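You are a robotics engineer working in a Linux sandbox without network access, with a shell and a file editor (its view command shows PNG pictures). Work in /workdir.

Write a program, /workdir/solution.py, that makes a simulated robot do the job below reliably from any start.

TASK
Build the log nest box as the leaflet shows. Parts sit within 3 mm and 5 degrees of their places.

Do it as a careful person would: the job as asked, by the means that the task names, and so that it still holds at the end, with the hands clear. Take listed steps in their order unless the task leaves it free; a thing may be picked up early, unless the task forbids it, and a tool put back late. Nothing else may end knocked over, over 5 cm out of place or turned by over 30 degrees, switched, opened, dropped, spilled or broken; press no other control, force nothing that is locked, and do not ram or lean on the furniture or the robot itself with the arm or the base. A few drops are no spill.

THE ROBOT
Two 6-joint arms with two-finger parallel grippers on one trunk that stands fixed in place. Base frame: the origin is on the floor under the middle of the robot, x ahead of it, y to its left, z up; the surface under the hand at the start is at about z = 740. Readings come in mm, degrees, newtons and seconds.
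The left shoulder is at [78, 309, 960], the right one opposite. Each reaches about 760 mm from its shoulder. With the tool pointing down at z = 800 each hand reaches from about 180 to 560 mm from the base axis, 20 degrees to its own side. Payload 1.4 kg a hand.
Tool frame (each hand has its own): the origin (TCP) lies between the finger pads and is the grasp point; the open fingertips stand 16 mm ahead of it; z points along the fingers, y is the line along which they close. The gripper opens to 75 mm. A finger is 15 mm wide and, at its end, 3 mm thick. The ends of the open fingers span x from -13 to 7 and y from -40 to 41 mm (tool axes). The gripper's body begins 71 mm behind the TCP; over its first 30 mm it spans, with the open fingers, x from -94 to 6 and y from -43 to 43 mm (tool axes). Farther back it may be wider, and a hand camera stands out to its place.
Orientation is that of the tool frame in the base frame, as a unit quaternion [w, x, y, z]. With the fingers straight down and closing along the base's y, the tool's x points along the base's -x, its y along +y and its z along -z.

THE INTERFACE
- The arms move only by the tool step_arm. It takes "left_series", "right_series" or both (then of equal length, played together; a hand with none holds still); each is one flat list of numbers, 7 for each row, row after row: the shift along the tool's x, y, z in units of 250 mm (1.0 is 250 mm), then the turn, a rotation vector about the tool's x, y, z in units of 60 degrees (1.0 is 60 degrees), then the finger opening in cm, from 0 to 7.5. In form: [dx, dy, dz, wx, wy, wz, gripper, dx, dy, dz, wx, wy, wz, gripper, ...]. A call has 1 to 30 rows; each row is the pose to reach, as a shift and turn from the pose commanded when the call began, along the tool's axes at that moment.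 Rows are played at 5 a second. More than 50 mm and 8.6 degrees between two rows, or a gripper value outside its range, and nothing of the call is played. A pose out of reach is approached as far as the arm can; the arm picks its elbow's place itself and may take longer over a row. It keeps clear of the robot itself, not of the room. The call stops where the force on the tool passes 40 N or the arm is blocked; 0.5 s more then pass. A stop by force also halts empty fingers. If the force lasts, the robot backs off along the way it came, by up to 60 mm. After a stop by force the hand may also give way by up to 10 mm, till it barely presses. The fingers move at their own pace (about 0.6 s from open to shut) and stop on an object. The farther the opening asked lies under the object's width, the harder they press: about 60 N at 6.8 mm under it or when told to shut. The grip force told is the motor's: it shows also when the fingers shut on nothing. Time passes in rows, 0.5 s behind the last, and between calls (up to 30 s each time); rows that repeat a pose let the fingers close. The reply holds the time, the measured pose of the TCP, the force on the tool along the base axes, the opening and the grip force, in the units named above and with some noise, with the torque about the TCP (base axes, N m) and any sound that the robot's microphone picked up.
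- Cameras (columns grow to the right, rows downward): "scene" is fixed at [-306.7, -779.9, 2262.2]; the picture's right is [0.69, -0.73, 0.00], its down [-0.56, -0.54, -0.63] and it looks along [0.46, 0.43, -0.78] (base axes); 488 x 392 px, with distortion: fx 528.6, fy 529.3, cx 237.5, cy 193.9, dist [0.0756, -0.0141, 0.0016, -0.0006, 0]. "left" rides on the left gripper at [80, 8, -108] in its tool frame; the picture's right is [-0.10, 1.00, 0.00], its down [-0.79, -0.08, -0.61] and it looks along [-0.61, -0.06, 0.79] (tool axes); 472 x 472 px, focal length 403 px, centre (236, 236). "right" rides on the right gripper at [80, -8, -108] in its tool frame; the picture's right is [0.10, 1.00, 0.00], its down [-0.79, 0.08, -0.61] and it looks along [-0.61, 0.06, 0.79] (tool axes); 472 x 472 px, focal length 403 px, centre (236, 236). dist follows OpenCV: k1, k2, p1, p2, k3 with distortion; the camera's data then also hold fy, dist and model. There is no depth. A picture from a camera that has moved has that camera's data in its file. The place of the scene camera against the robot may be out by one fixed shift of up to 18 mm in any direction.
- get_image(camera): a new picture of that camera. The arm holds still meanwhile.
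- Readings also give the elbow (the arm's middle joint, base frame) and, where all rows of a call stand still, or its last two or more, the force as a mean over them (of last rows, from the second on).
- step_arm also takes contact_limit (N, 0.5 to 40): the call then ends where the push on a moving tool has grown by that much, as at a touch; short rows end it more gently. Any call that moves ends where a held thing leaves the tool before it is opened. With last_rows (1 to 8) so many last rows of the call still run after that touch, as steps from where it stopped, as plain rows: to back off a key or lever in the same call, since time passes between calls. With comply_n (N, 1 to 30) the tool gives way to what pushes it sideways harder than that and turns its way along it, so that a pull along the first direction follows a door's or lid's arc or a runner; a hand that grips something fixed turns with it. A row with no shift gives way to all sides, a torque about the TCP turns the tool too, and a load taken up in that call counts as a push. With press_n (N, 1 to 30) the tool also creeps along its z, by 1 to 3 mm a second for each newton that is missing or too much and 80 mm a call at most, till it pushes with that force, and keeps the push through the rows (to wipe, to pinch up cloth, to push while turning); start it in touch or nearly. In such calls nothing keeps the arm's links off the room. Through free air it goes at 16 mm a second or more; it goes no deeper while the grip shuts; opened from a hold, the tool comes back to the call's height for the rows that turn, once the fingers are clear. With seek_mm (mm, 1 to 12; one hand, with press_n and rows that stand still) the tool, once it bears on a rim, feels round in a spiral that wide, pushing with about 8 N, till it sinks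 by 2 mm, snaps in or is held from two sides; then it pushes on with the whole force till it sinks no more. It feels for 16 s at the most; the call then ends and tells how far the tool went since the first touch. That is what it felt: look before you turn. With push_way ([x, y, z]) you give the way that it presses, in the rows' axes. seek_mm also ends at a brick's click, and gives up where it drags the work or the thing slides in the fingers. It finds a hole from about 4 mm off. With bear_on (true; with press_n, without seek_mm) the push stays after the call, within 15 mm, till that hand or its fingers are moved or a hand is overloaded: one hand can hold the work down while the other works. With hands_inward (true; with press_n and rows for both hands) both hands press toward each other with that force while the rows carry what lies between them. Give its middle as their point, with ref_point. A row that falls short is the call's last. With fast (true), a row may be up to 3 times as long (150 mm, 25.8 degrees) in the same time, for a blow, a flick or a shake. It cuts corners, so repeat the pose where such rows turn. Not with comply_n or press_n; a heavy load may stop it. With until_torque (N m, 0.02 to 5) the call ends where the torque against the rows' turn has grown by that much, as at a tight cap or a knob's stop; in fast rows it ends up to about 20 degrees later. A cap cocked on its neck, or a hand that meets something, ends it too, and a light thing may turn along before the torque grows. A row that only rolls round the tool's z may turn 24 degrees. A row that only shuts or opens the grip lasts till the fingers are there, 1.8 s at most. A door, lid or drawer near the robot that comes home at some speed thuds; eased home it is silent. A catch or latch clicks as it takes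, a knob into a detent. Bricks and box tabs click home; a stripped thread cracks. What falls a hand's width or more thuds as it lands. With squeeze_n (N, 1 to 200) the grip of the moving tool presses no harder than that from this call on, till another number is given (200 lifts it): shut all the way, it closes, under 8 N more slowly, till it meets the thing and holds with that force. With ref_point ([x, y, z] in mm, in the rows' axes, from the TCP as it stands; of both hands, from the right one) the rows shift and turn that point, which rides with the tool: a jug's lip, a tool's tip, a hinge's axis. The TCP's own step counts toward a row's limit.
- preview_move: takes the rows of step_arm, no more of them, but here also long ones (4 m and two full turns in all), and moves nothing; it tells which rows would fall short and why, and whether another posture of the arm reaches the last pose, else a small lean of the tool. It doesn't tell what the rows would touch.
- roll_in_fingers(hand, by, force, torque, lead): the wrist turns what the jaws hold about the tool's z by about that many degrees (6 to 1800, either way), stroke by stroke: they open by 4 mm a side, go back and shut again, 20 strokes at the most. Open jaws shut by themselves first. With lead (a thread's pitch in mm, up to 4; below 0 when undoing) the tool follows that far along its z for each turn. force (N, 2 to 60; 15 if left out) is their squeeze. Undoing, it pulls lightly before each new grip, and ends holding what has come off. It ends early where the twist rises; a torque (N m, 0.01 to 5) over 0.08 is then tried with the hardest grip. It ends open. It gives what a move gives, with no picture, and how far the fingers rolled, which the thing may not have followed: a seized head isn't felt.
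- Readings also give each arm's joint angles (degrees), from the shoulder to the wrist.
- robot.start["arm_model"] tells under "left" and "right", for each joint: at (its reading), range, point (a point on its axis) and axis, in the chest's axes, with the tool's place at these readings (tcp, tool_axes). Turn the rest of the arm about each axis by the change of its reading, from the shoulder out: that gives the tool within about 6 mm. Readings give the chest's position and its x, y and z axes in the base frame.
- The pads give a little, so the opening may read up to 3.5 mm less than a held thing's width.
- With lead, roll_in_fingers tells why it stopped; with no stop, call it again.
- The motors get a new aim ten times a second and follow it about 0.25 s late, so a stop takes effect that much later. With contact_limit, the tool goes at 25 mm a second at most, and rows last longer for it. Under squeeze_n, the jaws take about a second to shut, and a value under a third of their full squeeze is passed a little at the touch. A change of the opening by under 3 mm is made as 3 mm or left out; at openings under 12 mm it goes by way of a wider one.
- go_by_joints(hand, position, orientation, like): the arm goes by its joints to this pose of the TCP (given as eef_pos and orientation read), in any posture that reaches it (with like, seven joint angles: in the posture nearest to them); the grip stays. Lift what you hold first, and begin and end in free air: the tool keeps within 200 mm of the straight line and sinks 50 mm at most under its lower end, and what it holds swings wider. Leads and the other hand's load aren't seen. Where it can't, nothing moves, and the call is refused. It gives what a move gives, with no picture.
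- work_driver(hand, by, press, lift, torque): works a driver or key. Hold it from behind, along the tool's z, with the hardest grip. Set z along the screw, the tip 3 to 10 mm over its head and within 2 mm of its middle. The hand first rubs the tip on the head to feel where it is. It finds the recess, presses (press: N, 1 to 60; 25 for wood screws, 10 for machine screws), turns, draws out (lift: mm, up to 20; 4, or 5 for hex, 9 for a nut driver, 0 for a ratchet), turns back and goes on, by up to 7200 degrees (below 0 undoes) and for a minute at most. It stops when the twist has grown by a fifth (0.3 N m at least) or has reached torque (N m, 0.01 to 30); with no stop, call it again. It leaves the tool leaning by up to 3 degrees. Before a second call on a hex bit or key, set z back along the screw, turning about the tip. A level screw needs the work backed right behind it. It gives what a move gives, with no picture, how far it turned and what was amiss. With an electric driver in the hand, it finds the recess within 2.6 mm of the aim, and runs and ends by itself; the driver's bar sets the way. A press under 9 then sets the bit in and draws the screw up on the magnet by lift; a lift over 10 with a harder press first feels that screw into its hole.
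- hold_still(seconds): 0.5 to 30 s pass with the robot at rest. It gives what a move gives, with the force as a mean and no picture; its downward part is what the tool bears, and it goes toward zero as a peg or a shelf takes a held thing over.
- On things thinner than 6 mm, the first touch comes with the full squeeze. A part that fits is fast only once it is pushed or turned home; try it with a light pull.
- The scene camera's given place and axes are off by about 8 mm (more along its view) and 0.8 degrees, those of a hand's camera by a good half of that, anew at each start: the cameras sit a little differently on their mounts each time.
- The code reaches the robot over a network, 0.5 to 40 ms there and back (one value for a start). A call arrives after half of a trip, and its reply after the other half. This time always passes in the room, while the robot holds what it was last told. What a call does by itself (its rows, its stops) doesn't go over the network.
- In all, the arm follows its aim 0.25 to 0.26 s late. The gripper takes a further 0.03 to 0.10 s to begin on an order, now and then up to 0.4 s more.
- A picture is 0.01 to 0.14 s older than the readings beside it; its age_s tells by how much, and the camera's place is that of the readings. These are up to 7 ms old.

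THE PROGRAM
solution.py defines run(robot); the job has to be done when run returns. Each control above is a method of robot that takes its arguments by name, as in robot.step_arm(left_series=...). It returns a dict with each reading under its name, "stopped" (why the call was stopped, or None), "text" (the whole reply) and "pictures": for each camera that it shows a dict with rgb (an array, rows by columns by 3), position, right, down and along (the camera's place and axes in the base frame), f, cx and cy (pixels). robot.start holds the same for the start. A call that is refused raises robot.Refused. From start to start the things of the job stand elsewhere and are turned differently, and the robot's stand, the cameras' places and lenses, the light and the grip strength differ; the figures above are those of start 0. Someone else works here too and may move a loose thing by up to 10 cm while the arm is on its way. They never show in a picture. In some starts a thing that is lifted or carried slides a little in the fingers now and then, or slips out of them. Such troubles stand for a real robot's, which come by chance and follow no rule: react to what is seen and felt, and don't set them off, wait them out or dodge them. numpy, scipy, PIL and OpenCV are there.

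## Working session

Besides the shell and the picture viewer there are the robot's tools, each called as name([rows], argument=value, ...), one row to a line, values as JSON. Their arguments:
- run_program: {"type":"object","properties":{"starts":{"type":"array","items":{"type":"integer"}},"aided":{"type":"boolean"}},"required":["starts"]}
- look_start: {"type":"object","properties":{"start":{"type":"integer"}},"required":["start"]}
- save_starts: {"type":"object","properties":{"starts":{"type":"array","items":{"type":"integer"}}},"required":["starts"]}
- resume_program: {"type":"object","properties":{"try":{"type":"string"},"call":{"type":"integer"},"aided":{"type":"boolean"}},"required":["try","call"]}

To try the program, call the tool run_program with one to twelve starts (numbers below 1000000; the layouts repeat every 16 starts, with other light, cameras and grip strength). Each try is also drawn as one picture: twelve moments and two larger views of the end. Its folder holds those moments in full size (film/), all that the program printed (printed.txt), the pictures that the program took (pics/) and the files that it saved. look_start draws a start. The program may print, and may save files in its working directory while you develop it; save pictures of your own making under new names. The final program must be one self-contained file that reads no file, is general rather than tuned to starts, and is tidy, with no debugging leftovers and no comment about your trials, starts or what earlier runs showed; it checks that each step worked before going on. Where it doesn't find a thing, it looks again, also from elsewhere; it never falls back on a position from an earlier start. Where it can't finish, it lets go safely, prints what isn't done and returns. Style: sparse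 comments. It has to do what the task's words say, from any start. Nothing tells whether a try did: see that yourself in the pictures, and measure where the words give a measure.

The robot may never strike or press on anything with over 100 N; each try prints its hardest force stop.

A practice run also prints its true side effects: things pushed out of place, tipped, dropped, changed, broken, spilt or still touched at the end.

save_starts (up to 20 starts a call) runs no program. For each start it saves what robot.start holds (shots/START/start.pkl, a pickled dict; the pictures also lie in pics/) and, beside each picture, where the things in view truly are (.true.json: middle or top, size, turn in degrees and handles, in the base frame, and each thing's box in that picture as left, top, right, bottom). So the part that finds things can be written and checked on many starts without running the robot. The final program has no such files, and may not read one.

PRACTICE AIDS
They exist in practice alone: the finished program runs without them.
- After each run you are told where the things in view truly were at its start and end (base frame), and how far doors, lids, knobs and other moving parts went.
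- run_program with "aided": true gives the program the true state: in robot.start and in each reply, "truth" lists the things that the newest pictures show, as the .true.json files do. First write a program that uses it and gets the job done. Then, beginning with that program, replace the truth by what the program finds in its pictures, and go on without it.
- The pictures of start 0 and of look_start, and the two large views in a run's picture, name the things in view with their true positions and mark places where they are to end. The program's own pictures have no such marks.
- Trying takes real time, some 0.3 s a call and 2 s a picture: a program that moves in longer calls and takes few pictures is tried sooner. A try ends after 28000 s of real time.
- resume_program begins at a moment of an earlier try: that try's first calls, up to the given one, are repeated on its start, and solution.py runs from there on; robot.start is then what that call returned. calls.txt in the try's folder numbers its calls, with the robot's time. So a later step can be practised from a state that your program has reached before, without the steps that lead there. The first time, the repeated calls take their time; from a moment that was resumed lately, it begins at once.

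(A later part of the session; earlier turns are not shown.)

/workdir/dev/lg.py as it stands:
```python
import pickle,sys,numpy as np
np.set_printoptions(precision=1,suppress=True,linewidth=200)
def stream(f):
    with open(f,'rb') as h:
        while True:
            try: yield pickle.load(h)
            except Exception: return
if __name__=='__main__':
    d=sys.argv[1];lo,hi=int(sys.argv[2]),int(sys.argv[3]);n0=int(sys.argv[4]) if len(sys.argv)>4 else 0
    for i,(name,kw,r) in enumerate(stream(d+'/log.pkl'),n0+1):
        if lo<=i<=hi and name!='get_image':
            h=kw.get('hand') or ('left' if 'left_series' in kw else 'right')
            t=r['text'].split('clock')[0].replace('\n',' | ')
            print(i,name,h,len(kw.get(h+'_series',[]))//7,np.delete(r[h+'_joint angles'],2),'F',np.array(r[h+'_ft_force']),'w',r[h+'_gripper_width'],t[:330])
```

```bash
cd /workdir && sed -n 255,290p runs/022_start127/notes.txt | cut -c1-200; echo; grep -n "" runs/022_start112/notes.txt | sed -n '/^[0-9]*:289 /,/^[0-9]*:565 /p' | grep -v "checkpoint" | cut -c1-170 | head -70
```

```text
368 approach long miss [-1.1  1.1 -2.  -0.4  0.1 -0.2] seen 313 q 0.97 0.99
369 at grasp [ 0.3 -6.4  1.8  0.5  0.2 -0.1]
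370 at grasp [-0.8 -3.4 -0.4  0.5  0.   0.2]
370 INJECT push long [720.9 113.7 753.9]
376 checkpoint t=2080 cpu=66 clock=637
376 --- long log 7 plans 0
376 relocate long [725.4 113.3 753.8] ('left', -40, 18.1)
379 approach long miss [-1.3  4.1  1.5 -0.3 -0.4  0.2] seen 276 q 0.95 0.96
380 at grasp [-3.3  4.2  0.1 -0.7 -0.2 -0.1]
385 pinch width 25.2 tilt -40 pitch 8
386 STOP stopped in row 4 (left hand): the held thing left the tool; the commanded pose is now the measured one ] | right_elbow: [69.0, -303.0, 1224.0] | left joints allow a turn about the tool's z of
386 SHORT e
386 STOPPED stopped in row 4 (left hand): the held thing left the tool; the commanded pose is now the measured one 
386 DROPPED long [710.5 109.8 799.7]
388 search ['long'] 3 leads 241 cells
390 search ['long'] 2 leads 169 cells
392 search ['long'] 1 leads 169 cells
394 search ['long'] 2 leads 106 cells
396 checkpoint t=2163 cpu=70 clock=670
396 stand up long 90 [691.3 318.9 749. ] [36, 36] [None, None]
396 relocate long [691.3 318.9 749. ] []
399 approach long miss [ 7.3 -2.6  4.1  0.6  0.3 -0. ] seen 309 q 0.92 0.96
401 approach long miss [ 2.9  2.5 -0.  -0.2  0.  -0.1] seen 310 q 0.92 0.98
402 at grasp [ 0.8 -3.6  1.3  0.4  0.4 -0.1]
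407 slid long False [607.3 315.9 749. ] -84.15282657783501 goal [615.3 317.7] -83.87436123270315 34
407 checkpoint t=2240 cpu=81 clock=698
407 --- long log 7 plans 0
407 relocate long [742.1  97.9 754. ] ('left', -46, 19.7)
410 approach long miss [-1.8 -1.2  0.7  0.4 -0.4 -0.3] seen 271 q 0.94 0.96
411 at grasp [-2.3  5.   1.4 -0.8 -0.1  0. ]
416 pinch width 0.0 tilt -46 pitch 15
419 checkpoint t=2285 cpu=83 clock=717
419 --- long log 7 plans 0
419 relocate long [763.4  87.3 754. ] []
419 relocate long [763.4  87.3 754. ] []
419 relocate roof [ 654.7 -132.1  782.4] ('right', 0, 2.2)

181:289 released [-0.6  0.5  0.2 -0.6  0.1  0.2] roll 0.6 q 0.86/0.83 307 None
182:289 sits? long log 5 [-1.   0.8  0.2 -1.   0.5  0.2] roll 0.6 q 0.83 307
184:289 --- long log 6 plans 1 ('left', array([436.3, 595.9, 754. ]), 0.5)
185:291 approach long miss [ 1.6 -0.3  0.7 -0.1  0.5  0. ] seen 251 q 0.59 0.85
186:292 at grasp [-1.8 -1.   1.  -0.2  0.2 -0. ]
187:293 pinch width 17.2 tilt 0 pitch 15
188:295 in hand [ 0.  -0.3 -0.  -0.   0.5  0.8] seen 299 q 0.46 w 17.2
189:297 hover [ 0.4  0.8 34.1  0.4  0.2 35.5] roll -0.4 q 0.79/0.50 297 None
190:299 above [ 1.2  0.2 17.3  1.2 -0.3 17.3] roll -0.1 q 0.78/0.57 356 None
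191:300 felt [ 1.2 -0.1  6.7  1.2 -0.   6.8] roll 0.3 q 0.78/0.57 356 None
192:301 down [ 1.3  0.   7.   1.3 -0.6  7.1] roll 0.2 q 0.73/0.53 296 None
193:304 above [ 2.8 -1.3 15.9  2.8 -1.3 16.5] roll -0.2 q 0.74/0.52 295 None
194:305 felt [1.3 0.5 7.  1.3 0.3 7.1] roll 0.3 q 0.74/0.52 295 None
195:306 down [1.8 0.9 7.1 1.8 0.2 7.3] roll 0.3 q 0.77/0.50 295 None
196:312 above [-0.2 -0.1 17.5 -0.2 -0.4 17.4] roll -0.0 q 0.75/0.55 171 W 0.71
197:313 felt [ 0.2 -0.3  7.2  0.2 -0.4  6.4] roll 0.4 q 0.75/0.55 171 W 0.71
198:315 down [ 0.4 -0.2  7.5  0.4  0.2  6.8] roll 0.2 q 0.75/0.54 166 W 0.74
199:319 above [ 4.9 -2.7 18.1  4.9 -2.8 18.7] roll -0.1 q 0.77/0.58 171 W 0.80
200:320 felt [ 2.7 -0.1  5.8  2.7 -0.1  6.2] roll 0.0 q 0.77/0.58 171 W 0.80
201:322 down [ 2.5 -0.1  6.   2.5 -0.5  6.6] roll 0.0 q 0.74/0.61 166 W 0.73
202:326 above [ 1.7 -0.5 17.7  1.7 -0.  17.9] roll -0.2 q 0.76/0.53 169 W 0.76
203:327 felt [ 0.  -0.1  6.7  0.  -0.3  6.1] roll 0.3 q 0.76/0.53 169 W 0.76
204:329 down [-0.   1.2  7.3 -0.   0.3  6.9] roll 0.3 q 0.73/0.58 168 W 0.67
205:337 set down long True [461.3 325.6 754. ] q 0.61 wish False
207:337 --- long log 6 plans 1 ('left', array([461.3, 325.6, 754. ]), 0.5)
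208:339 approach long miss [-0.4  0.6  0.5  0.1  0.1 -0. ] seen 254 q 0.58 0.89
209:340 at grasp [ 1.  -0.9  1.5  0.   0.1  0.1]
210:341 pinch width 17.0 tilt 0 pitch 15
211:343 in hand [-1.6 -0.2  0.2  0.   0.7  0.2] seen 280 q 0.53 w 17.0
212:345 hover [-0.7 -0.1 36.8 -0.7  0.4 37.6] roll -0.1 q 0.80/0.49 281 None
213:347 above [ 0.7 -0.  18.9  0.7 -0.1 18.4] roll -0.1 q 0.74/0.46 281 None
214:348 felt [-0.8 -0.1  7.6 -0.8 -0.3  6.5] roll 0.2 q 0.74/0.46 281 None
215:349 down [-0.3  0.1  8.4 -0.3  0.1  7.1] roll 0.1 q 0.74/0.47 281 None
216:352 above [ 1.4 -1.9 16.6  1.4 -2.1 16.8] roll -0.0 q 0.76/0.47 281 None
217:353 felt [-0.9 -1.7  8.  -0.9 -1.7  6.7] roll 0.2 q 0.76/0.47 281 None
218:354 down [-0.3 -0.9  8.6 -0.3 -0.6  7.1] roll 0.1 q 0.73/0.48 281 None
219:360 follow long 0.27 0.32 [ 0.3  0.1 -0.   0.   0.   0. ] [-5.   0.3 -0.7  0.1 -1.   0.3]
220:360 above [-2.6 -0.3 14.8 -2.6  0.4 17.5] roll -0.0 q 0.75/0.46 91 W 0.80
221:363 above [-0.1  0.8 17.8 -0.1  0.3 17.2] roll 0.1 q 0.78/0.49 96 W 0.79
222:364 felt [0.  0.8 8.  0.  0.7 6.8] roll 0.6 q 0.78/0.49 96 W 0.79
223:366 down [-0.4  0.9  8.4 -0.4  0.6  7.4] roll 0.6 q 0.74/0.51 94 W 0.80
224:370 above [ 3.7 -3.1 18.   3.7 -3.5 18.3] roll -0.1 q 0.78/0.53 100 W 0.84
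225:371 felt [ 2.7 -1.6  6.5  2.7 -1.7  7.2] roll 0.4 q 0.78/0.53 100 W 0.84
226:373 down [ 3.6 -1.   6.4  3.6 -0.7  7.3] roll 0.4 q 0.77/0.51 97 W 0.77
227:377 above [ 0.8 -1.2 18.5  0.8 -0.9 18.5] roll -0.1 q 0.75/0.55 97 W 0.81
228:378 felt [0.8 0.1 7.1 0.8 0.  6.7] roll 0.4 q 0.75/0.55 97 W 0.81
229:380 down [ 0.4  0.3  7.5  0.4 -0.4  7.4] roll 0.4 q 0.76/0.49 95 W 0.80
230:384 follow long 0.37 0.41 [ 0.2  0.   0.1  0.  -0.   0. ] [ 1.6 -0.   0.5  0.1  0.4  0. ]
231:388 set down long True [473.4 314.4 754. ] q 0.61 wish False
233:390 sits? short log 3 [ 0.3  0.8  0.1  0.3 -0.2  0. ] roll 0.6 q 0.90 172
234:392 sits? short log 4 [-0.3 -0.3  0.5 -0.3 -0.8  0.5] roll 0.3 q 0.90 210
235:392 --- long log 6 plans 1 ('left', array([473.5, 314.4, 754. ]), 0.5)
236:394 approach long miss [ 0.5  0.6  0.9 -0.3  0.5 -0.1] seen 252 q 0.63 0.88
237:395 at grasp [-1.1 -0.1  1.6 -0.3  0.2 -0. ]
238:396 pinch width 17.0 tilt 0 pitch 15
239:398 in hand [ 1.5 -0.  -2.6 -0.3 -1.9 -0.1] seen 257 q 0.49 w 17.0
240:400 hover [ 0.8 -1.8 35.2  0.8 -1.4 36.5] roll -0.2 q 0.78/0.52 264 None
241:402 follow long 0.28 0.32 [-0.4  0.  -0.1  0.  -0.2 -0. ] [ 1.5  0.  -0.8 -0.1 -0.6 -0.1]
242:402 above [-0.4 -0.9 19.5 -0.4 -0.8 19.4] roll 0.0 q 0.76/0.48 266 None
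243:403 felt [ 1.1 -0.2  6.9  1.1 -0.4  6.7] roll 0.5 q 0.76/0.48 266 None
244:404 down [ 1.  -0.   6.8  1.  -0.6  7.1] roll 0.4 q 0.74/0.43 270 None
245:407 above [ 2.1 -1.1 18.3  2.1 -1.1 18.3] roll 0.1 q 0.75/0.50 270 None
246:408 felt [0.  0.2 8.  0.  0.2 6.8] roll 0.5 q 0.75/0.50 270 None
247:409 follow long 0.21 0.26 [ 0.1 -0.  -0.1 -0.  -0.2 -0. ] [ 4.1 -0.2  2.9  0.3 -2.3 -0.1]
248:409 down [-0.1  1.   8.  -0.1  0.5  7.2] roll 0.6 q 0.73/0.43 269 None
249:412 follow long 0.18 0.27 [-0.5 -0.7  0.4  0.  -0.  -0. ] [-5.9 -0.3  3.3 -0.1  2.4 -0.1]
250:415 above [-0.2  0.5 19.  -0.2  0.8 19.1] roll -0.1 q 0.77/0.53 178 W 0.80
251:416 felt [1.  1.5 7.1 1.  1.1 6.8] roll 0.9 q 0.77/0.53 178 W 0.80
252:418 down [0.9 1.1 7.  0.9 0.6 7.1] roll 0.7 q 0.79/0.62 178 W 0.82
253:422 above [ 2.6 -2.1 17.3  2.6 -2.3 17.4] roll 0.1 q 0.78/0.56 177 W 0.83
```

```bash
cd /workdir && python3 dev/vw.py runs/022_start112 3 1 291 295 299 301 313 315 2>&1 | tail -3
```

```text
(no output)
```

View /workdir/v/a.png

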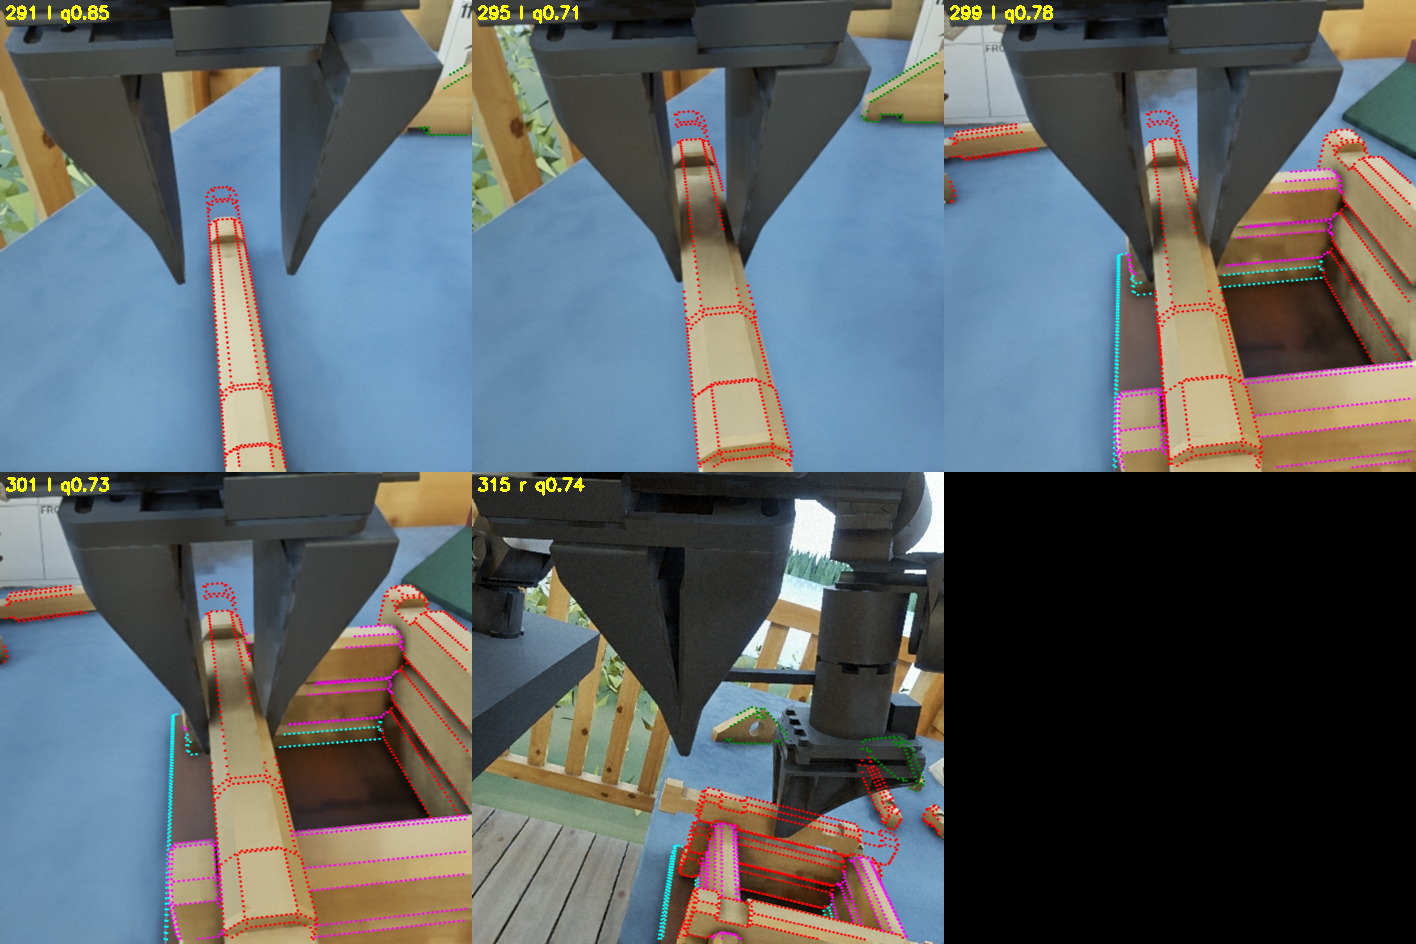

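```bash
cd /workdir && cat src/c_world.py
```

```text
# ---------------------------------------------------------------- the world model

WOBBLE = np.array([1.6, 1.6, 1.6, 0.3, 0.3, 0.3])
ARM_SPREAD = np.r_[WOBBLE, [3, 3, 3, 0.5, 0.5, 0.5], [2, 2, 2, 0.4, 0.4, 0.4],
                   np.repeat([1.3, 0.6, 0.6, 0.3, 0.3], 6), [0.05] * 6, [0.4] * 3]
ASKEW = np.diag([2, 3, 3, 8, 4, 2.0]) ** 2
BACKLASH = np.array([0.18, 0.05, 0.02, 0, 0.08, 0.03])
CELL, GRID_ORIGIN, GRID_SIZE = 10.0, np.array([50.0, -900]), (95, 180)


def error_terms(side, q, lag):
    """Twists of the tool that make up the gap between its read pose and its true one."""
    *joints, tool = chain(side, q)
    rates, base = jacobian(side, q), adjoint(inv(tool) @ pose(None, axis_of(side)))
    waves = [np.ones(6), np.sin(q * RAD), np.cos(q * RAD), np.sin(2 * q * RAD), np.cos(2 * q * RAD), lag]
    load = [(joints[5][:3, 3] + 90 * tool[:3, 2] - j[:3, 3]) @ joints[0][:3, 0] / 300 for j in joints[1:4]]
    return np.hstack([np.eye(6), base, np.eye(6), *(rates * w for w in waves), rates[:, 1:4] * load])


def depth_in(cells):
    return np.minimum(cv2.distanceTransform(np.uint8(cells), cv2.DIST_L2, 5), 99) * CELL


def flat_spread(m, mm, degrees):
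    """Covariance, in a part's own axes, of its sliding and turning on the table."""
    axes = np.kron(np.eye(2), m[:3, :3].T)
    return axes @ np.diag(np.array([mm, mm, 0.02, 0.02, 0.02, degrees]) ** 2) @ axes.T


class Part:
    """Its parent is None on the table, else the floor that it is built on or the hand that holds it."""

    def __init__(self, kind, local, roll=0):
        self.kind, self.shape, self.local, self.roll = kind, SHAPES[kind], local, roll
        self.parent, self.seat, self.hole, self.tries, self.likely = None, None, np.zeros(2), 0, False
        self.seen, self.quality, self.play, self.shunned, self.handy = 0, 0.0, None, [], False

    @property
    def pose(self):
        return self.local if self.parent is None else self.parent.pose @ self.local

    @property
    def middle(self):
        return apply(self.pose, self.shape.centre)

    @property
    def rest(self):
        return resting(self.kind, self.roll)

    @property
    def grasps(self):
        return GRASPS[self.kind, self.roll]

    @property
    def propped(self):
        """Whether it lies on or against other parts, where it does not belong."""
        return not self.seat and not isinstance(self.parent, Hand) and self.middle[2] - TABLE > apply(self.rest, self.shape.centre)[2] + 5

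    def laid(self, m):
        """The pose on the table under a pose."""
        return on_table(*apply(m, self.shape.centre)[:2], heading(m)) @ self.rest


class World:
    """A Kalman filter over the errors of both arms and the poses of all parts."""

    def __init__(self):
        self.parts, self.leads, self.upset = [], [], False
        self.errors = {side: np.r_[np.zeros(48), -BACKLASH, 0.15, 0.05, 0.05] for side in SIDE.values()}
        self.covariance = np.diag(np.tile(ARM_SPREAD, 2) ** 2)
        self.cells = GRID_ORIGIN + CELL * (np.indices(GRID_SIZE).transpose(1, 2, 0) + 0.5)
        self.blue, self.foreign, self.searched, self.inland, self.leaflet = np.zeros((5, *GRID_SIZE))

    def arm_slots(self, side):
        return np.arange(len(ARM_SPREAD)) + len(ARM_SPREAD) * (side < 0)

    def slots(self, part):
        return 2 * len(ARM_SPREAD) + 6 * self.parts.index(part) + np.arange(6)

    def link_of(self, part, hand):
        """How the filter's state moves a part in the eyes of a hand's camera, leaving out that hand's own error."""
        link, holder = np.zeros((6, len(self.covariance))), part.parent
        link[np.arange(6), self.slots(part)] = 1
        if holder is not hand and isinstance(holder, Hand):
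            link[:, self.arm_slots(holder.side)] = adjoint(inv(part.local)) @ error_terms(holder.side, holder.joints, holder.lag)
        return link

    def spread_of(self, part, hand=None):
        link = self.link_of(part, hand)
        return link @ self.covariance @ link.T

    def loosen(self, part, covariance):
        self.covariance[np.ix_(*[self.slots(part)] * 2)] += covariance

    def put(self, part, parent, local, covariance, play=None):
        if part not in self.parts:
            self.parts.append(part)
            self.covariance = np.pad(self.covariance, (0, 6))
        part.parent, part.local, part.play = parent, local, play
        self.covariance[self.slots(part)] = self.covariance[:, self.slots(part)] = 0
        self.loosen(part, covariance)

    def lose(self, part):
        self.searched[norm(self.cells - part.middle[:2]) < 200] = 0
        self.covariance = np.delete(np.delete(self.covariance, self.slots(part), 0), self.slots(part), 1)
        self.parts.remove(part)
        if part.seat:
            part.seat.part = None
        self.upset = True

    def travelled(self, side, degrees):
        """The unexplained share of an arm's error fades as the arm moves on."""
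        kept, i = np.exp(-degrees / 40), self.arm_slots(side)[:6]
        self.errors[side][:6] *= kept
        self.covariance[i] *= kept
        self.covariance[:, i] *= kept
        self.covariance[i, i] += (1 - kept ** 2) * WOBBLE ** 2

    def loose(self, kind=None):
        return [p for p in self.parts if p.parent is None and kind in (None, p.kind)]

    def carries(self, part):
        return any(p.parent is part for p in self.parts)

    def missing(self):
        return [kind for kind, n in KIT.items() if sum(p.kind == kind for p in self.parts) < n]

    def open_leads(self, tries):
        """Unsure sightings on the table that may be missing parts and are worth another look."""
        near = grow(self.inland > 0, 2)
        return [p for p in self.leads if p.tries < tries and near[self.cell_of(p.middle)] and self.missing()]

    def observe(self, hand, view):
        """Fit a picture from a hand's camera, update what it shows and add what is new in it."""
        for part in self.loose():
            self.loosen(part, flat_spread(part.local, 0.15, 0.08))
        self.fit(hand, view)
        self.find_new(hand, view)

    def tool_spread(self, hand):
        terms = error_terms(hand.side, hand.joints, hand.lag)
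        return terms @ self.covariance[np.ix_(*[self.arm_slots(hand.side)] * 2)] @ terms.T

    def fit(self, hand, view, new=None, new_pose=None):
        """Update the filter from the edges of all parts in sight, or from those of one new part."""
        tool, mount = hand.pose, hand.camera.mount
        view.eye = tool @ mount
        parts = [p for p in self.parts if self.in_sight(view, p) or p is new]
        floor = next((p.parent for p in parts if isinstance(p.parent, Part)), None)
        parts += [floor] * (floor is not None and floor not in parts)
        local = {p: new_pose if p is new else p.local for p in parts}
        held = np.array([p.parent is hand for p in parts])

        def bodies():
            frames = {None: inv(tool @ mount), hand: inv(mount)}
            if floor:
                frames[floor] = frames[None] @ local[floor]
            return [(p.shape, (frames[p.parent] if p.parent in frames else frames[None] @ p.parent.pose) @ local[p]) for p in parts]

        def visible():
            return view.edges(bodies(), [parts.index(new)] if new else range(len(parts)))

        for part in () if new else self.parts:
            part.seen = 0
        if not parts:
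            return
        edges = visible()
        if not new:
            sure = ~held & [p.play is None and np.trace(self.spread_of(p)[:3, :3]) < 9 or p is floor for p in parts]
            fixed = edges[(sure if sure[edges.body].sum() > 60 else ~held)[edges.body]]
            if len(fixed) > 15:
                tool = tool @ self.locate(hand, view, fixed)
                edges = visible()
            placed = bodies()
            for part in parts:
                if part.parent is None and not self.recheck(view, part, parts, placed, edges, local):
                    if not self.carries(part):
                        self.lose(part)
                        return self.fit(hand, view)
                elif part.play is not None:
                    b = parts.index(part)
                    local[part] = local[part] @ self.follow(hand, view, part, edges[edges.body == b], placed[b][1])
            edges = visible()
        if len(edges) < 10:
            return

        placed, size = bodies(), 6 + 6 * len(parts)
        motion, link = np.zeros((len(edges), 2, size)), np.zeros((size, len(self.covariance)))
        link[:6, self.arm_slots(hand.side)] = error_terms(hand.side, hand.joints, hand.lag)
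        motion[:, :, :6] = -view.motion(edges.points, inv(mount)) * ~held[edges.body, None, None]
        for b, part in enumerate(parts):
            link[6 + 6 * b:12 + 6 * b] = self.link_of(part, hand)
            moves = np.array([p is part or p.parent is part for p in parts])[edges.body]
            motion[moves, :, 6 + 6 * b:12 + 6 * b] = view.motion(edges.points[moves], placed[b][1])
        start = np.r_[to_twist(inv(hand.pose) @ tool), *(to_twist(inv(p.local) @ local[p]) for p in parts)]
        edges.uv = edges.uv - motion @ start
        shared = self.covariance @ link.T
        spread = link @ shared + np.diag(np.r_[0.2 * WOBBLE, np.zeros(size - 6)] ** 2)
        x, information, pull = view.refine(edges, motion, spread, start)
        for b, part in enumerate(parts):
            mine = edges.body == b
            if mine.any():
                part.seen, part.quality = mine.sum(), edges.good[mine].mean()
        quality = edges.good[edges.border].mean() if edges.border.any() else 0
        view.quality = view.quality if new else quality
        strays = [p for p in parts if p.parent is None and p.seen > 35 and p.quality < 0.4 and not self.carries(p)]
        if strays and not new:
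            self.lose(min(strays, key=lambda p: p.quality))
            return self.fit(hand, view)
        if quality > 0.5:
            view.eye = hand.pose @ from_twist(x[:6]) @ mount
            gain = shared @ np.linalg.inv(np.eye(size) + information @ spread)
            self.correct(gain @ pull, gain @ information @ shared.T)

    def locate(self, hand, view, edges):
        """The shift of the tool that fits the edges of things at rest; where none does, it is sought farther off."""
        motion, spread = -view.motion(edges.points, inv(hand.camera.mount)), self.tool_spread(hand) + np.diag((0.7 * WOBBLE) ** 2)
        twist, score = view.lock(edges, motion, spread, view.search(edges, motion, spread), 15)
        if score < 0.35 and (np.bincount(edges.body) > 20).sum() > 2:
            wider = np.diag((8 * WOBBLE) ** 2)
            other, better = view.lock(edges, motion, wider, view.search(edges, motion, wider, 1000), 15)
            note('locate %.2f %.2f' % (score, better), other)  #D
            if better > score + 0.15:
                self.covariance[np.ix_(*[self.arm_slots(hand.side)[:6]] * 2)] += wider
                twist = other
        return from_twist(twist)

    def correct(self, change, certainty):
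        for side in SIDE.values():
            self.errors[side] += change[self.arm_slots(side)]
        for part in self.parts:
            part.local = part.local @ from_twist(change[self.slots(part)])
        self.covariance -= (certainty + certainty.T) / 2

    @staticmethod
    def in_sight(view, part):
        points = apply(inv(view.eye) @ part.pose, part.shape.skin[::4])
        return ((points[:, 2] > 10) & (points[:, 2] < 750) & (np.abs(view.pixels(points) - view.middle) < 265).all(1)).any()

    def recheck(self, view, part, parts, placed, edges, local):
        """Search for a part near where it is believed to be; False if it is not there."""
        b = parts.index(part)
        rides = np.array([p is part or p.parent is part for p in parts])
        mine = edges[rides[edges.body]]
        if len(mine) < 12:
            return True
        motion, spread = view.motion(mine.points, placed[b][1]), self.spread_of(part)

        def agreement(twist):
            values = view.agreement(mine, motion @ twist)
            own = np.isin(mine.owner, np.flatnonzero(rides)) & ~np.isnan(values)
            beside = ~own & mine.border[:, None] & ~np.isnan(values)
            return min((values[own].sum() + 4) / (own.sum() + 4), 0.2 + (values[beside].sum() + 8) / (beside.sum() + 8))

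        twist = np.zeros(6)
        if np.sqrt(np.trace(spread[:3, :3])) > 2.5:
            twist = view.search(mine, motion, spread, 250)
        if agreement(twist) < 0.72:
            wider = flat_spread(part.local, 9, 5)
            other = view.search(mine, motion, spread + wider, 250)
            if agreement(other) > max(0.78, agreement(twist) + 0.1):
                self.loosen(part, wider)
                twist = other
            elif agreement(twist) < 0.55:
                return False
        if twist.any():
            twist = view.lock(mine, motion, self.spread_of(part), twist, 6)[0]
        local[part] = local[part] @ from_twist(twist)
        return True

    def follow(self, hand, view, part, edges, at):
        """The shift of a held or newly built part, which may have slipped within its play."""
        if len(edges) < 20:
            return np.eye(4)
        motion, spread = view.motion(edges.points, at), self.spread_of(part, hand)
        twist, stayed = view.lock(edges, motion, spread, reach=int(np.clip(5 * np.sqrt(np.trace(spread[:3, :3])), 9, 24)))
        other, slipped = view.lock(edges, motion, spread + part.play, reach=30)
        note('follow', part.kind, '%.2f %.2f' % (stayed, slipped), twist, other) if slipped > stayed + 0.03 else 0  #D
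        if slipped > stayed + 0.05:
            self.loosen(part, part.play / 4 + np.outer(other, other))
        return from_twist(other if slipped > stayed + 0.05 else twist)

    def bodies(self, view):
        return [(p.shape, inv(view.eye) @ p.pose) for p in self.parts if self.in_sight(view, p)]

    def find_new(self, hand, view):
        """Explain the pixels of a part's colour that no known part covers."""
        bodies = self.bodies(view)
        covered = grow(view.outline(bodies), 4) | view.hidden
        plate = covered & ~grow(view.outline(bodies, BROWN), 4) & ~view.hidden & self.upset & bool(self.missing())
        covered &= ~(plate & (view.colour == WOOD))
        blue = cv2.erode(((view.colour == BLUE) & ~view.hidden).astype(np.uint8), np.ones((7, 7), np.uint8))
        table = np.zeros_like(blue)
        if blue.any():
            cv2.fillConvexPoly(table, cv2.convexHull(cv2.findNonZero(blue)), 1)
        todo = (view.colour != BLUE) & (view.colour < OTHER) & ~covered & grow(table, 6)
        for _ in range(12):
            count, labels, stats, _ = cv2.connectedComponentsWithStats(opened(todo, 5, 5))
            if count < 2 or stats[1:, 4].max() < 350:
                break
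            blob = labels == 1 + stats[1:, 4].argmax()
            found = self.identify(hand, view, blob, todo, covered) if (grow(blob, 8) & (plate & covered | (blue > 0))).sum() > 30 else None
            if not found:
                todo &= ~blob
                continue
            part, seen_at, sure = found
            taken = grow(view.outline([(part.shape, inv(view.eye) @ seen_at)]), 4)
            todo &= ~(taken if (taken & blob).sum() > 150 else blob)
            same = [p for p in self.leads if norm(p.middle - part.middle) < 30]
            again = part.likely and part.kind in self.missing() and any(
                p.likely and (p.kind, p.roll) == (part.kind, part.roll) and self.overlap(part, p) > 0.2 for p in same)
            if (sure or again) and all(self.overlap(part, p) < 0.15 for p in self.parts):
                self.put(part, None, part.local, flat_spread(part.local, 40, 10) + part.propped * ASKEW)
                self.fit(hand, view, part, seen_at)
                covered |= taken
            elif part.likely or not any(p.likely for p in same):
                part.tries = max([p.tries for p in same], default=0)
                self.leads = [p for p in self.leads if p not in same] + [part]
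        self.leads = [p for p in self.leads if not self.disproved(view, p)]
        self.note_table(view, covered)
        for part in self.loose("gable"):
            self.note_hole(view, part)

    def disproved(self, view, lead):
        """Whether the place of an unsure sighting is bare, or taken by a known part."""
        points = apply(inv(view.eye) @ lead.pose, lead.shape.inner)
        bare = view.shows(view.pixels(points)) & (view.lookup(view.colour, view.pixels(points)) == BLUE) & (points[:, 2] > 30)
        return bare.mean() > 0.6 or any(p.shape.distance(apply(inv(p.pose), lead.middle)) < 10 for p in self.parts)

    @staticmethod
    def overlap(a, b):
        return (b.shape.distance(apply(inv(b.pose) @ a.pose, a.shape.inner)) < -1).mean()

    def identify(self, hand, view, blob, todo, covered):
        """The part that best explains a blob, its pose as seen, and whether enough of it shows to be sure."""
        share, eye = np.bincount(view.colour[blob], minlength=6) / blob.sum(), view.eye
        kinds = (["long", "short", "gable"] * int(share[WOOD] > 0.3) + ["floor"] * int(share[BROWN] > 0.25)
                 + ["ridge"] * int(share[RED] > 0.3) + ["roof"] * int(share[GREEN] > 0.1))
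        fresh = AGREEMENT[:, view.colour] * (todo | (view.colour == GLARE))
        fresh[:, covered] = 0.45
        around = np.where(covered, 0.5, view.colour == BLUE)
        seeds = view.rays(np.argwhere(blob)[RNG.integers(blob.sum(), size=900), ::-1]) @ eye[:3, :3].T
        bodies, tool_spread, results = self.bodies(view), self.tool_spread(hand), []
        for propped, kind, roll in [(p, kind, roll) for p in (False, True) for kind in kinds for roll in ROLLS[kind]]:
            if (KIT[kind] == 1 or propped) and kind not in self.missing() or (roll or propped) and not self.upset:
                continue
            if propped and (len(ROLLS[kind]) == 1 or any(r[1].likely and not r[1].propped for r in results)):
                continue
            shape, rest = SHAPES[kind], resting(kind, roll)
            height = TABLE + apply(rest, shape.centre)[2] * 1.3 + propped * RNG.uniform(0, 125, (len(seeds), 1))
            spots = eye[:2, 3] + seeds[:, :2] * (height - eye[2, 3]) / np.minimum(seeds[:, 2:], -0.2)
            if np.median(norm(spots - eye[:2, 3])) > 520:
                continue
            m = self.guess(view, shape, rest, spots, fresh, around, self.relief() if propped else None)
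            if propped and not Part(kind, m, roll).propped:
                continue
            carry = adjoint(inv(m) @ hand.pose)
            score, seen_at, likely, whole = self.judge(view, bodies, kind, m, carry @ tool_spread @ carry.T + propped * ASKEW)
            ray = seen_at[:3, 3] - eye[:3, 3]
            x, y, _ = eye[:3, 3] + ray * (m[2, 3] - eye[2, 3]) / ray[2]
            flat = shift(x, y, m[2, 3]) @ turn("z", heading(seen_at)) @ pose(rest[:3, :3])
            results.append((score, Part(kind, seen_at if propped else flat, roll), seen_at, whole))
            results[-1][1].likely = likely
        results.sort(key=lambda r: -r[0])
        if not results or results[0][0] <= 0:
            return None
        score, part, seen_at, whole = results[0]
        return part, seen_at, whole and all(r[0] < 0.85 * score or not (r[3] or part.kind == "gable") for r in results[1:])

    def relief(self):
        """The height of the known parts over the table, on a grid four times as fine as the map's."""
        heights = np.zeros(np.multiply(GRID_SIZE, 4), np.float32)
        pieces = [apply(p.pose, corners) for p in self.parts if not isinstance(p.parent, Hand) for _, corners, _ in p.shape.pieces]
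        for corners in sorted(pieces, key=lambda c: c[:, 2].max()):
            outline = cv2.convexHull(np.int32((corners[:, 1::-1] - GRID_ORIGIN[::-1]) * 4 / CELL))
            cv2.fillConvexPoly(heights, outline, corners[:, 2].max() - TABLE)
        return cv2.dilate(heights, np.ones((3, 3), np.uint8))

    @staticmethod
    def lying(places, length, relief):
        """Poses of a rod at some (x, y, yaw) places: on the table, or resting on a relief at both sides of its middle."""
        (height, slope), yaw = np.zeros((2, len(places))), places[:, 2] * RAD
        for _ in range(0 if relief is None else 2):
            along = np.linspace(-0.5, 0.5, 30) * length / np.hypot(1, slope)[:, None]
            xy = places[:, None, :2] + along[..., None] * np.c_[np.cos(yaw), np.sin(yaw)][:, None]
            under = relief[tuple(np.clip((xy - GRID_ORIGIN) * 4 / CELL, 0, np.subtract(relief.shape, 1)).astype(int).T)].T
            slopes = (under[:, None, 15:] - under[:, :15, None]) / (along[:, None, 15:] - along[:, :15, None])
            middles = (under[:, :15, None] - slopes * along[:, :15, None]).reshape(len(yaw), -1)
            best = np.arange(len(yaw)), middles.argmax(1)
            height, slope = middles[best], np.clip(slopes.reshape(len(yaw), -1)[best], -1.5, 1.5)
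        return poses_of(Rotation.from_euler("ZY", np.c_[yaw, -np.arctan(slope)]), np.c_[places[:, :2], TABLE + height])

    def guess(self, view, shape, rest, spots, fresh, around, relief):
        points, n = apply(rest, np.vstack([shape.inner, shape.outer])), len(shape.inner)
        tries = np.c_[spots + RNG.normal(size=spots.shape) * shape.size[1] / 5, RNG.uniform(0, 360, len(spots))]
        if relief is not None:
            tries = np.vstack([tries + np.c_[k * np.cos(tries[:, 2] * RAD), k * np.sin(tries[:, 2] * RAD), 0 * spots[:, 0]] for k in (0, 35, 65)])
        for spread in (1, 0.6, 0.3, 0) if relief is None else (1, 1, 0.6, 0.4, 0.2, 0):
            poses = self.lying(tries, shape.size[0], relief)
            at = np.clip(view.pixels(swept(inv(view.eye) @ poses, points)) + 0.5, 0, view.last).astype(int)
            score = (fresh[shape.inner_colour, at[:, :n, 1], at[:, :n, 0]].mean(1)
                     + 0.5 * around[at[:, n:, 1], at[:, n:, 0]].mean(1))
            top = np.repeat(np.argsort(-score)[:8], 35)
            along, aside, yaw = (RNG.normal(size=(len(top), 3)) * [22, 4 + shape.size[1] / 12, 6] * spread).T
            along[::35] = aside[::35] = yaw[::35] = 0
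            c, s = poses[top, 1, 1], -poses[top, 0, 1]
            tries = tries[top] + np.c_[along * c - aside * s, along * s + aside * c, yaw]
        return poses[top[0]] @ rest

    @staticmethod
    def judge(view, bodies, kind, m, doubt):
        """Fit a guessed part to the picture; gives a score, the pose, and whether it is likely and is sure."""
        shape, back, guessed = SHAPES[kind], inv(view.eye), m
        spread = flat_spread(m, 6, 3) + doubt + np.diag([5, 0, 0, 0, 0, 0.0]) ** 2
        for stage in range(2):
            edges = view.edges(bodies + [(shape, back @ m)], [len(bodies)], 4)
            if edges.border.sum() < 15:
                return 0, m, False, False
            motion = view.motion(edges.points, back @ m)
            twist = view.search(edges, motion, spread, 150) if stage == 0 else to_twist(inv(guessed) @ m)
            edges.uv = edges.uv - stage * motion @ twist
            twist = view.refine(edges, motion, spread, twist)[0]
            m = guessed @ from_twist(twist)
        agreement, good, border = view.agreement(edges, motion @ twist), edges.good, edges.border
        own = np.nanmean(np.r_[agreement[edges.owner == len(bodies)], 0])
        beside = np.nanmean(np.r_[agreement[edges.owner != len(bodies)], 0])
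        score = (good[border].sum() - 2 * (~good[border]).sum()) + 0.5 * (good[~border].sum() - (~good[~border]).sum())
        if kind in ("floor", "roof", "gable"):
            eye = inv(back @ m)[:3, 3]
            side_on = abs(eye[1]) > 0.2 * norm(eye) and view.contains(view.pixels(apply(back @ m, shape.skin))).mean() > 0.9
            ends = (good[border].sum() > 50 and min((good & (edges.lengthwise == w)).sum() for w in (True, False)) > 8
                    and (side_on or kind != "gable"))
        else:
            tips = [border & ~edges.lengthwise & (s * edges.local[:, 0] > shape.size[0] / 2 - 2) for s in (-1, 1)]
            ends = all((good & (agreement > 0.45).all(1))[tip].sum() >= max(2, 0.5 * tip.sum()) for tip in tips)
        likely = ends and own > 0.8 and beside > 0.55 and good[border].mean() > 0.72 and good[border].sum() > 30
        whole = likely and beside > 0.72 and good[border].mean() > 0.78 and good[border].sum() > 35
        'DBG' in globals() and DBG.append((kind, own, beside, good[border].sum(), good[border].mean(), good[~border].mean() if (~border).any() else 0, score, ends))  #D
        return (max(score, 1) if own > 0.7 and beside > 0.55 else 0), m, likely, whole

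    def note_table(self, view, covered):
        """Map the table: how far each cell lies from its edge, and how deep in the leaflet that stands at its back."""
        points = apply(inv(view.eye), np.dstack([self.cells, np.full(GRID_SIZE, TABLE)]))
        uv = view.pixels(points)
        shown = view.shows(uv) & (points[..., 2] > 30) & (points[..., 2] < 600)
        covered, blue = view.lookup(covered, uv), view.lookup(view.colour, uv) == BLUE
        self.searched += shown * np.where(covered, 0.35, 1) * np.where(points[..., 2] < 450, 1, 0.5)
        self.blue += (shown & ~covered) * np.where(blue, 1, -0.5)
        self.foreign = np.where(shown & ~covered, np.where(blue, 0, self.foreign + 1), self.foreign)
        count, labels, stats, _ = cv2.connectedComponentsWithStats(opened(self.blue > 0, 3, 3))
        top = np.zeros(GRID_SIZE, np.uint8)
        if count > 1:
            cv2.fillConvexPoly(top, cv2.convexHull(cv2.findNonZero(np.uint8(labels == 1 + stats[1:, 4].argmax()))), 1)
        back = (self.cells[..., 0] > 580) & (np.abs(self.cells[..., 1]) < 650) & ~self.footprints((p.shape, p.pose) for p in self.parts)
        broad = opened(((self.foreign > 0) | (self.blue == 0)) & back, 7, 29)
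        self.inland, self.leaflet = depth_in(top), depth_in(broad) - depth_in(1 - broad)

    def clear_of_leaflet(self, points, margin):
        return (self.leaflet[self.cell_of(points)] < 0.25 * (points[..., 2] - TABLE) - margin).all(-1)

    def footprints(self, bodies):
        taken = np.zeros(GRID_SIZE, np.uint8)
        for shape, m in bodies:
            corners = (apply(m, shape.corners)[:, 1::-1] - GRID_ORIGIN[::-1]) / CELL - 0.5
            cv2.fillConvexPoly(taken, cv2.convexHull((corners * 16).astype(np.int32)), 1, shift=4)
        return taken > 0

    def cell_of(self, points):
        index = np.clip((points[..., :2] - GRID_ORIGIN) / CELL, 0, np.array(GRID_SIZE) - 1).astype(int)
        return index[..., 0], index[..., 1]

    def note_hole(self, view, gable):
        """Gather evidence of the entrance hole: edges round its rim on the face that shows."""
        m = inv(view.eye) @ gable.pose
        eye = inv(m)[:3, 3] - [0, 0, 29]
        angle = np.arange(24) * 15 * RAD
        rim = [apply(m, np.c_[r * np.cos(angle), np.full(24, 9 * np.sign(eye[1])), 29 + r * np.sin(angle)]) for r in (14, 15)]
        uv = view.pixels(rim[0])
        shown = view.shows(uv) & (np.abs(view.cast(uv, self.bodies(view))[0] - rim[0][:, 2]) < 3)
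        facing = abs(eye[1]) / norm(eye)
        if shown.sum() >= 16 and facing > 0.25:
            normal = view.pixels(rim[1]) - uv
            level = np.log(view.profiles(uv, normal / norm(normal)[:, None], 3).clip(0) + 20)[shown]
            weight = facing * 300 / norm(eye)
            gable.hole += weight * np.array([np.median(norm(level[:, 4:] - level[:, :-4]).max(1)), 1])
```

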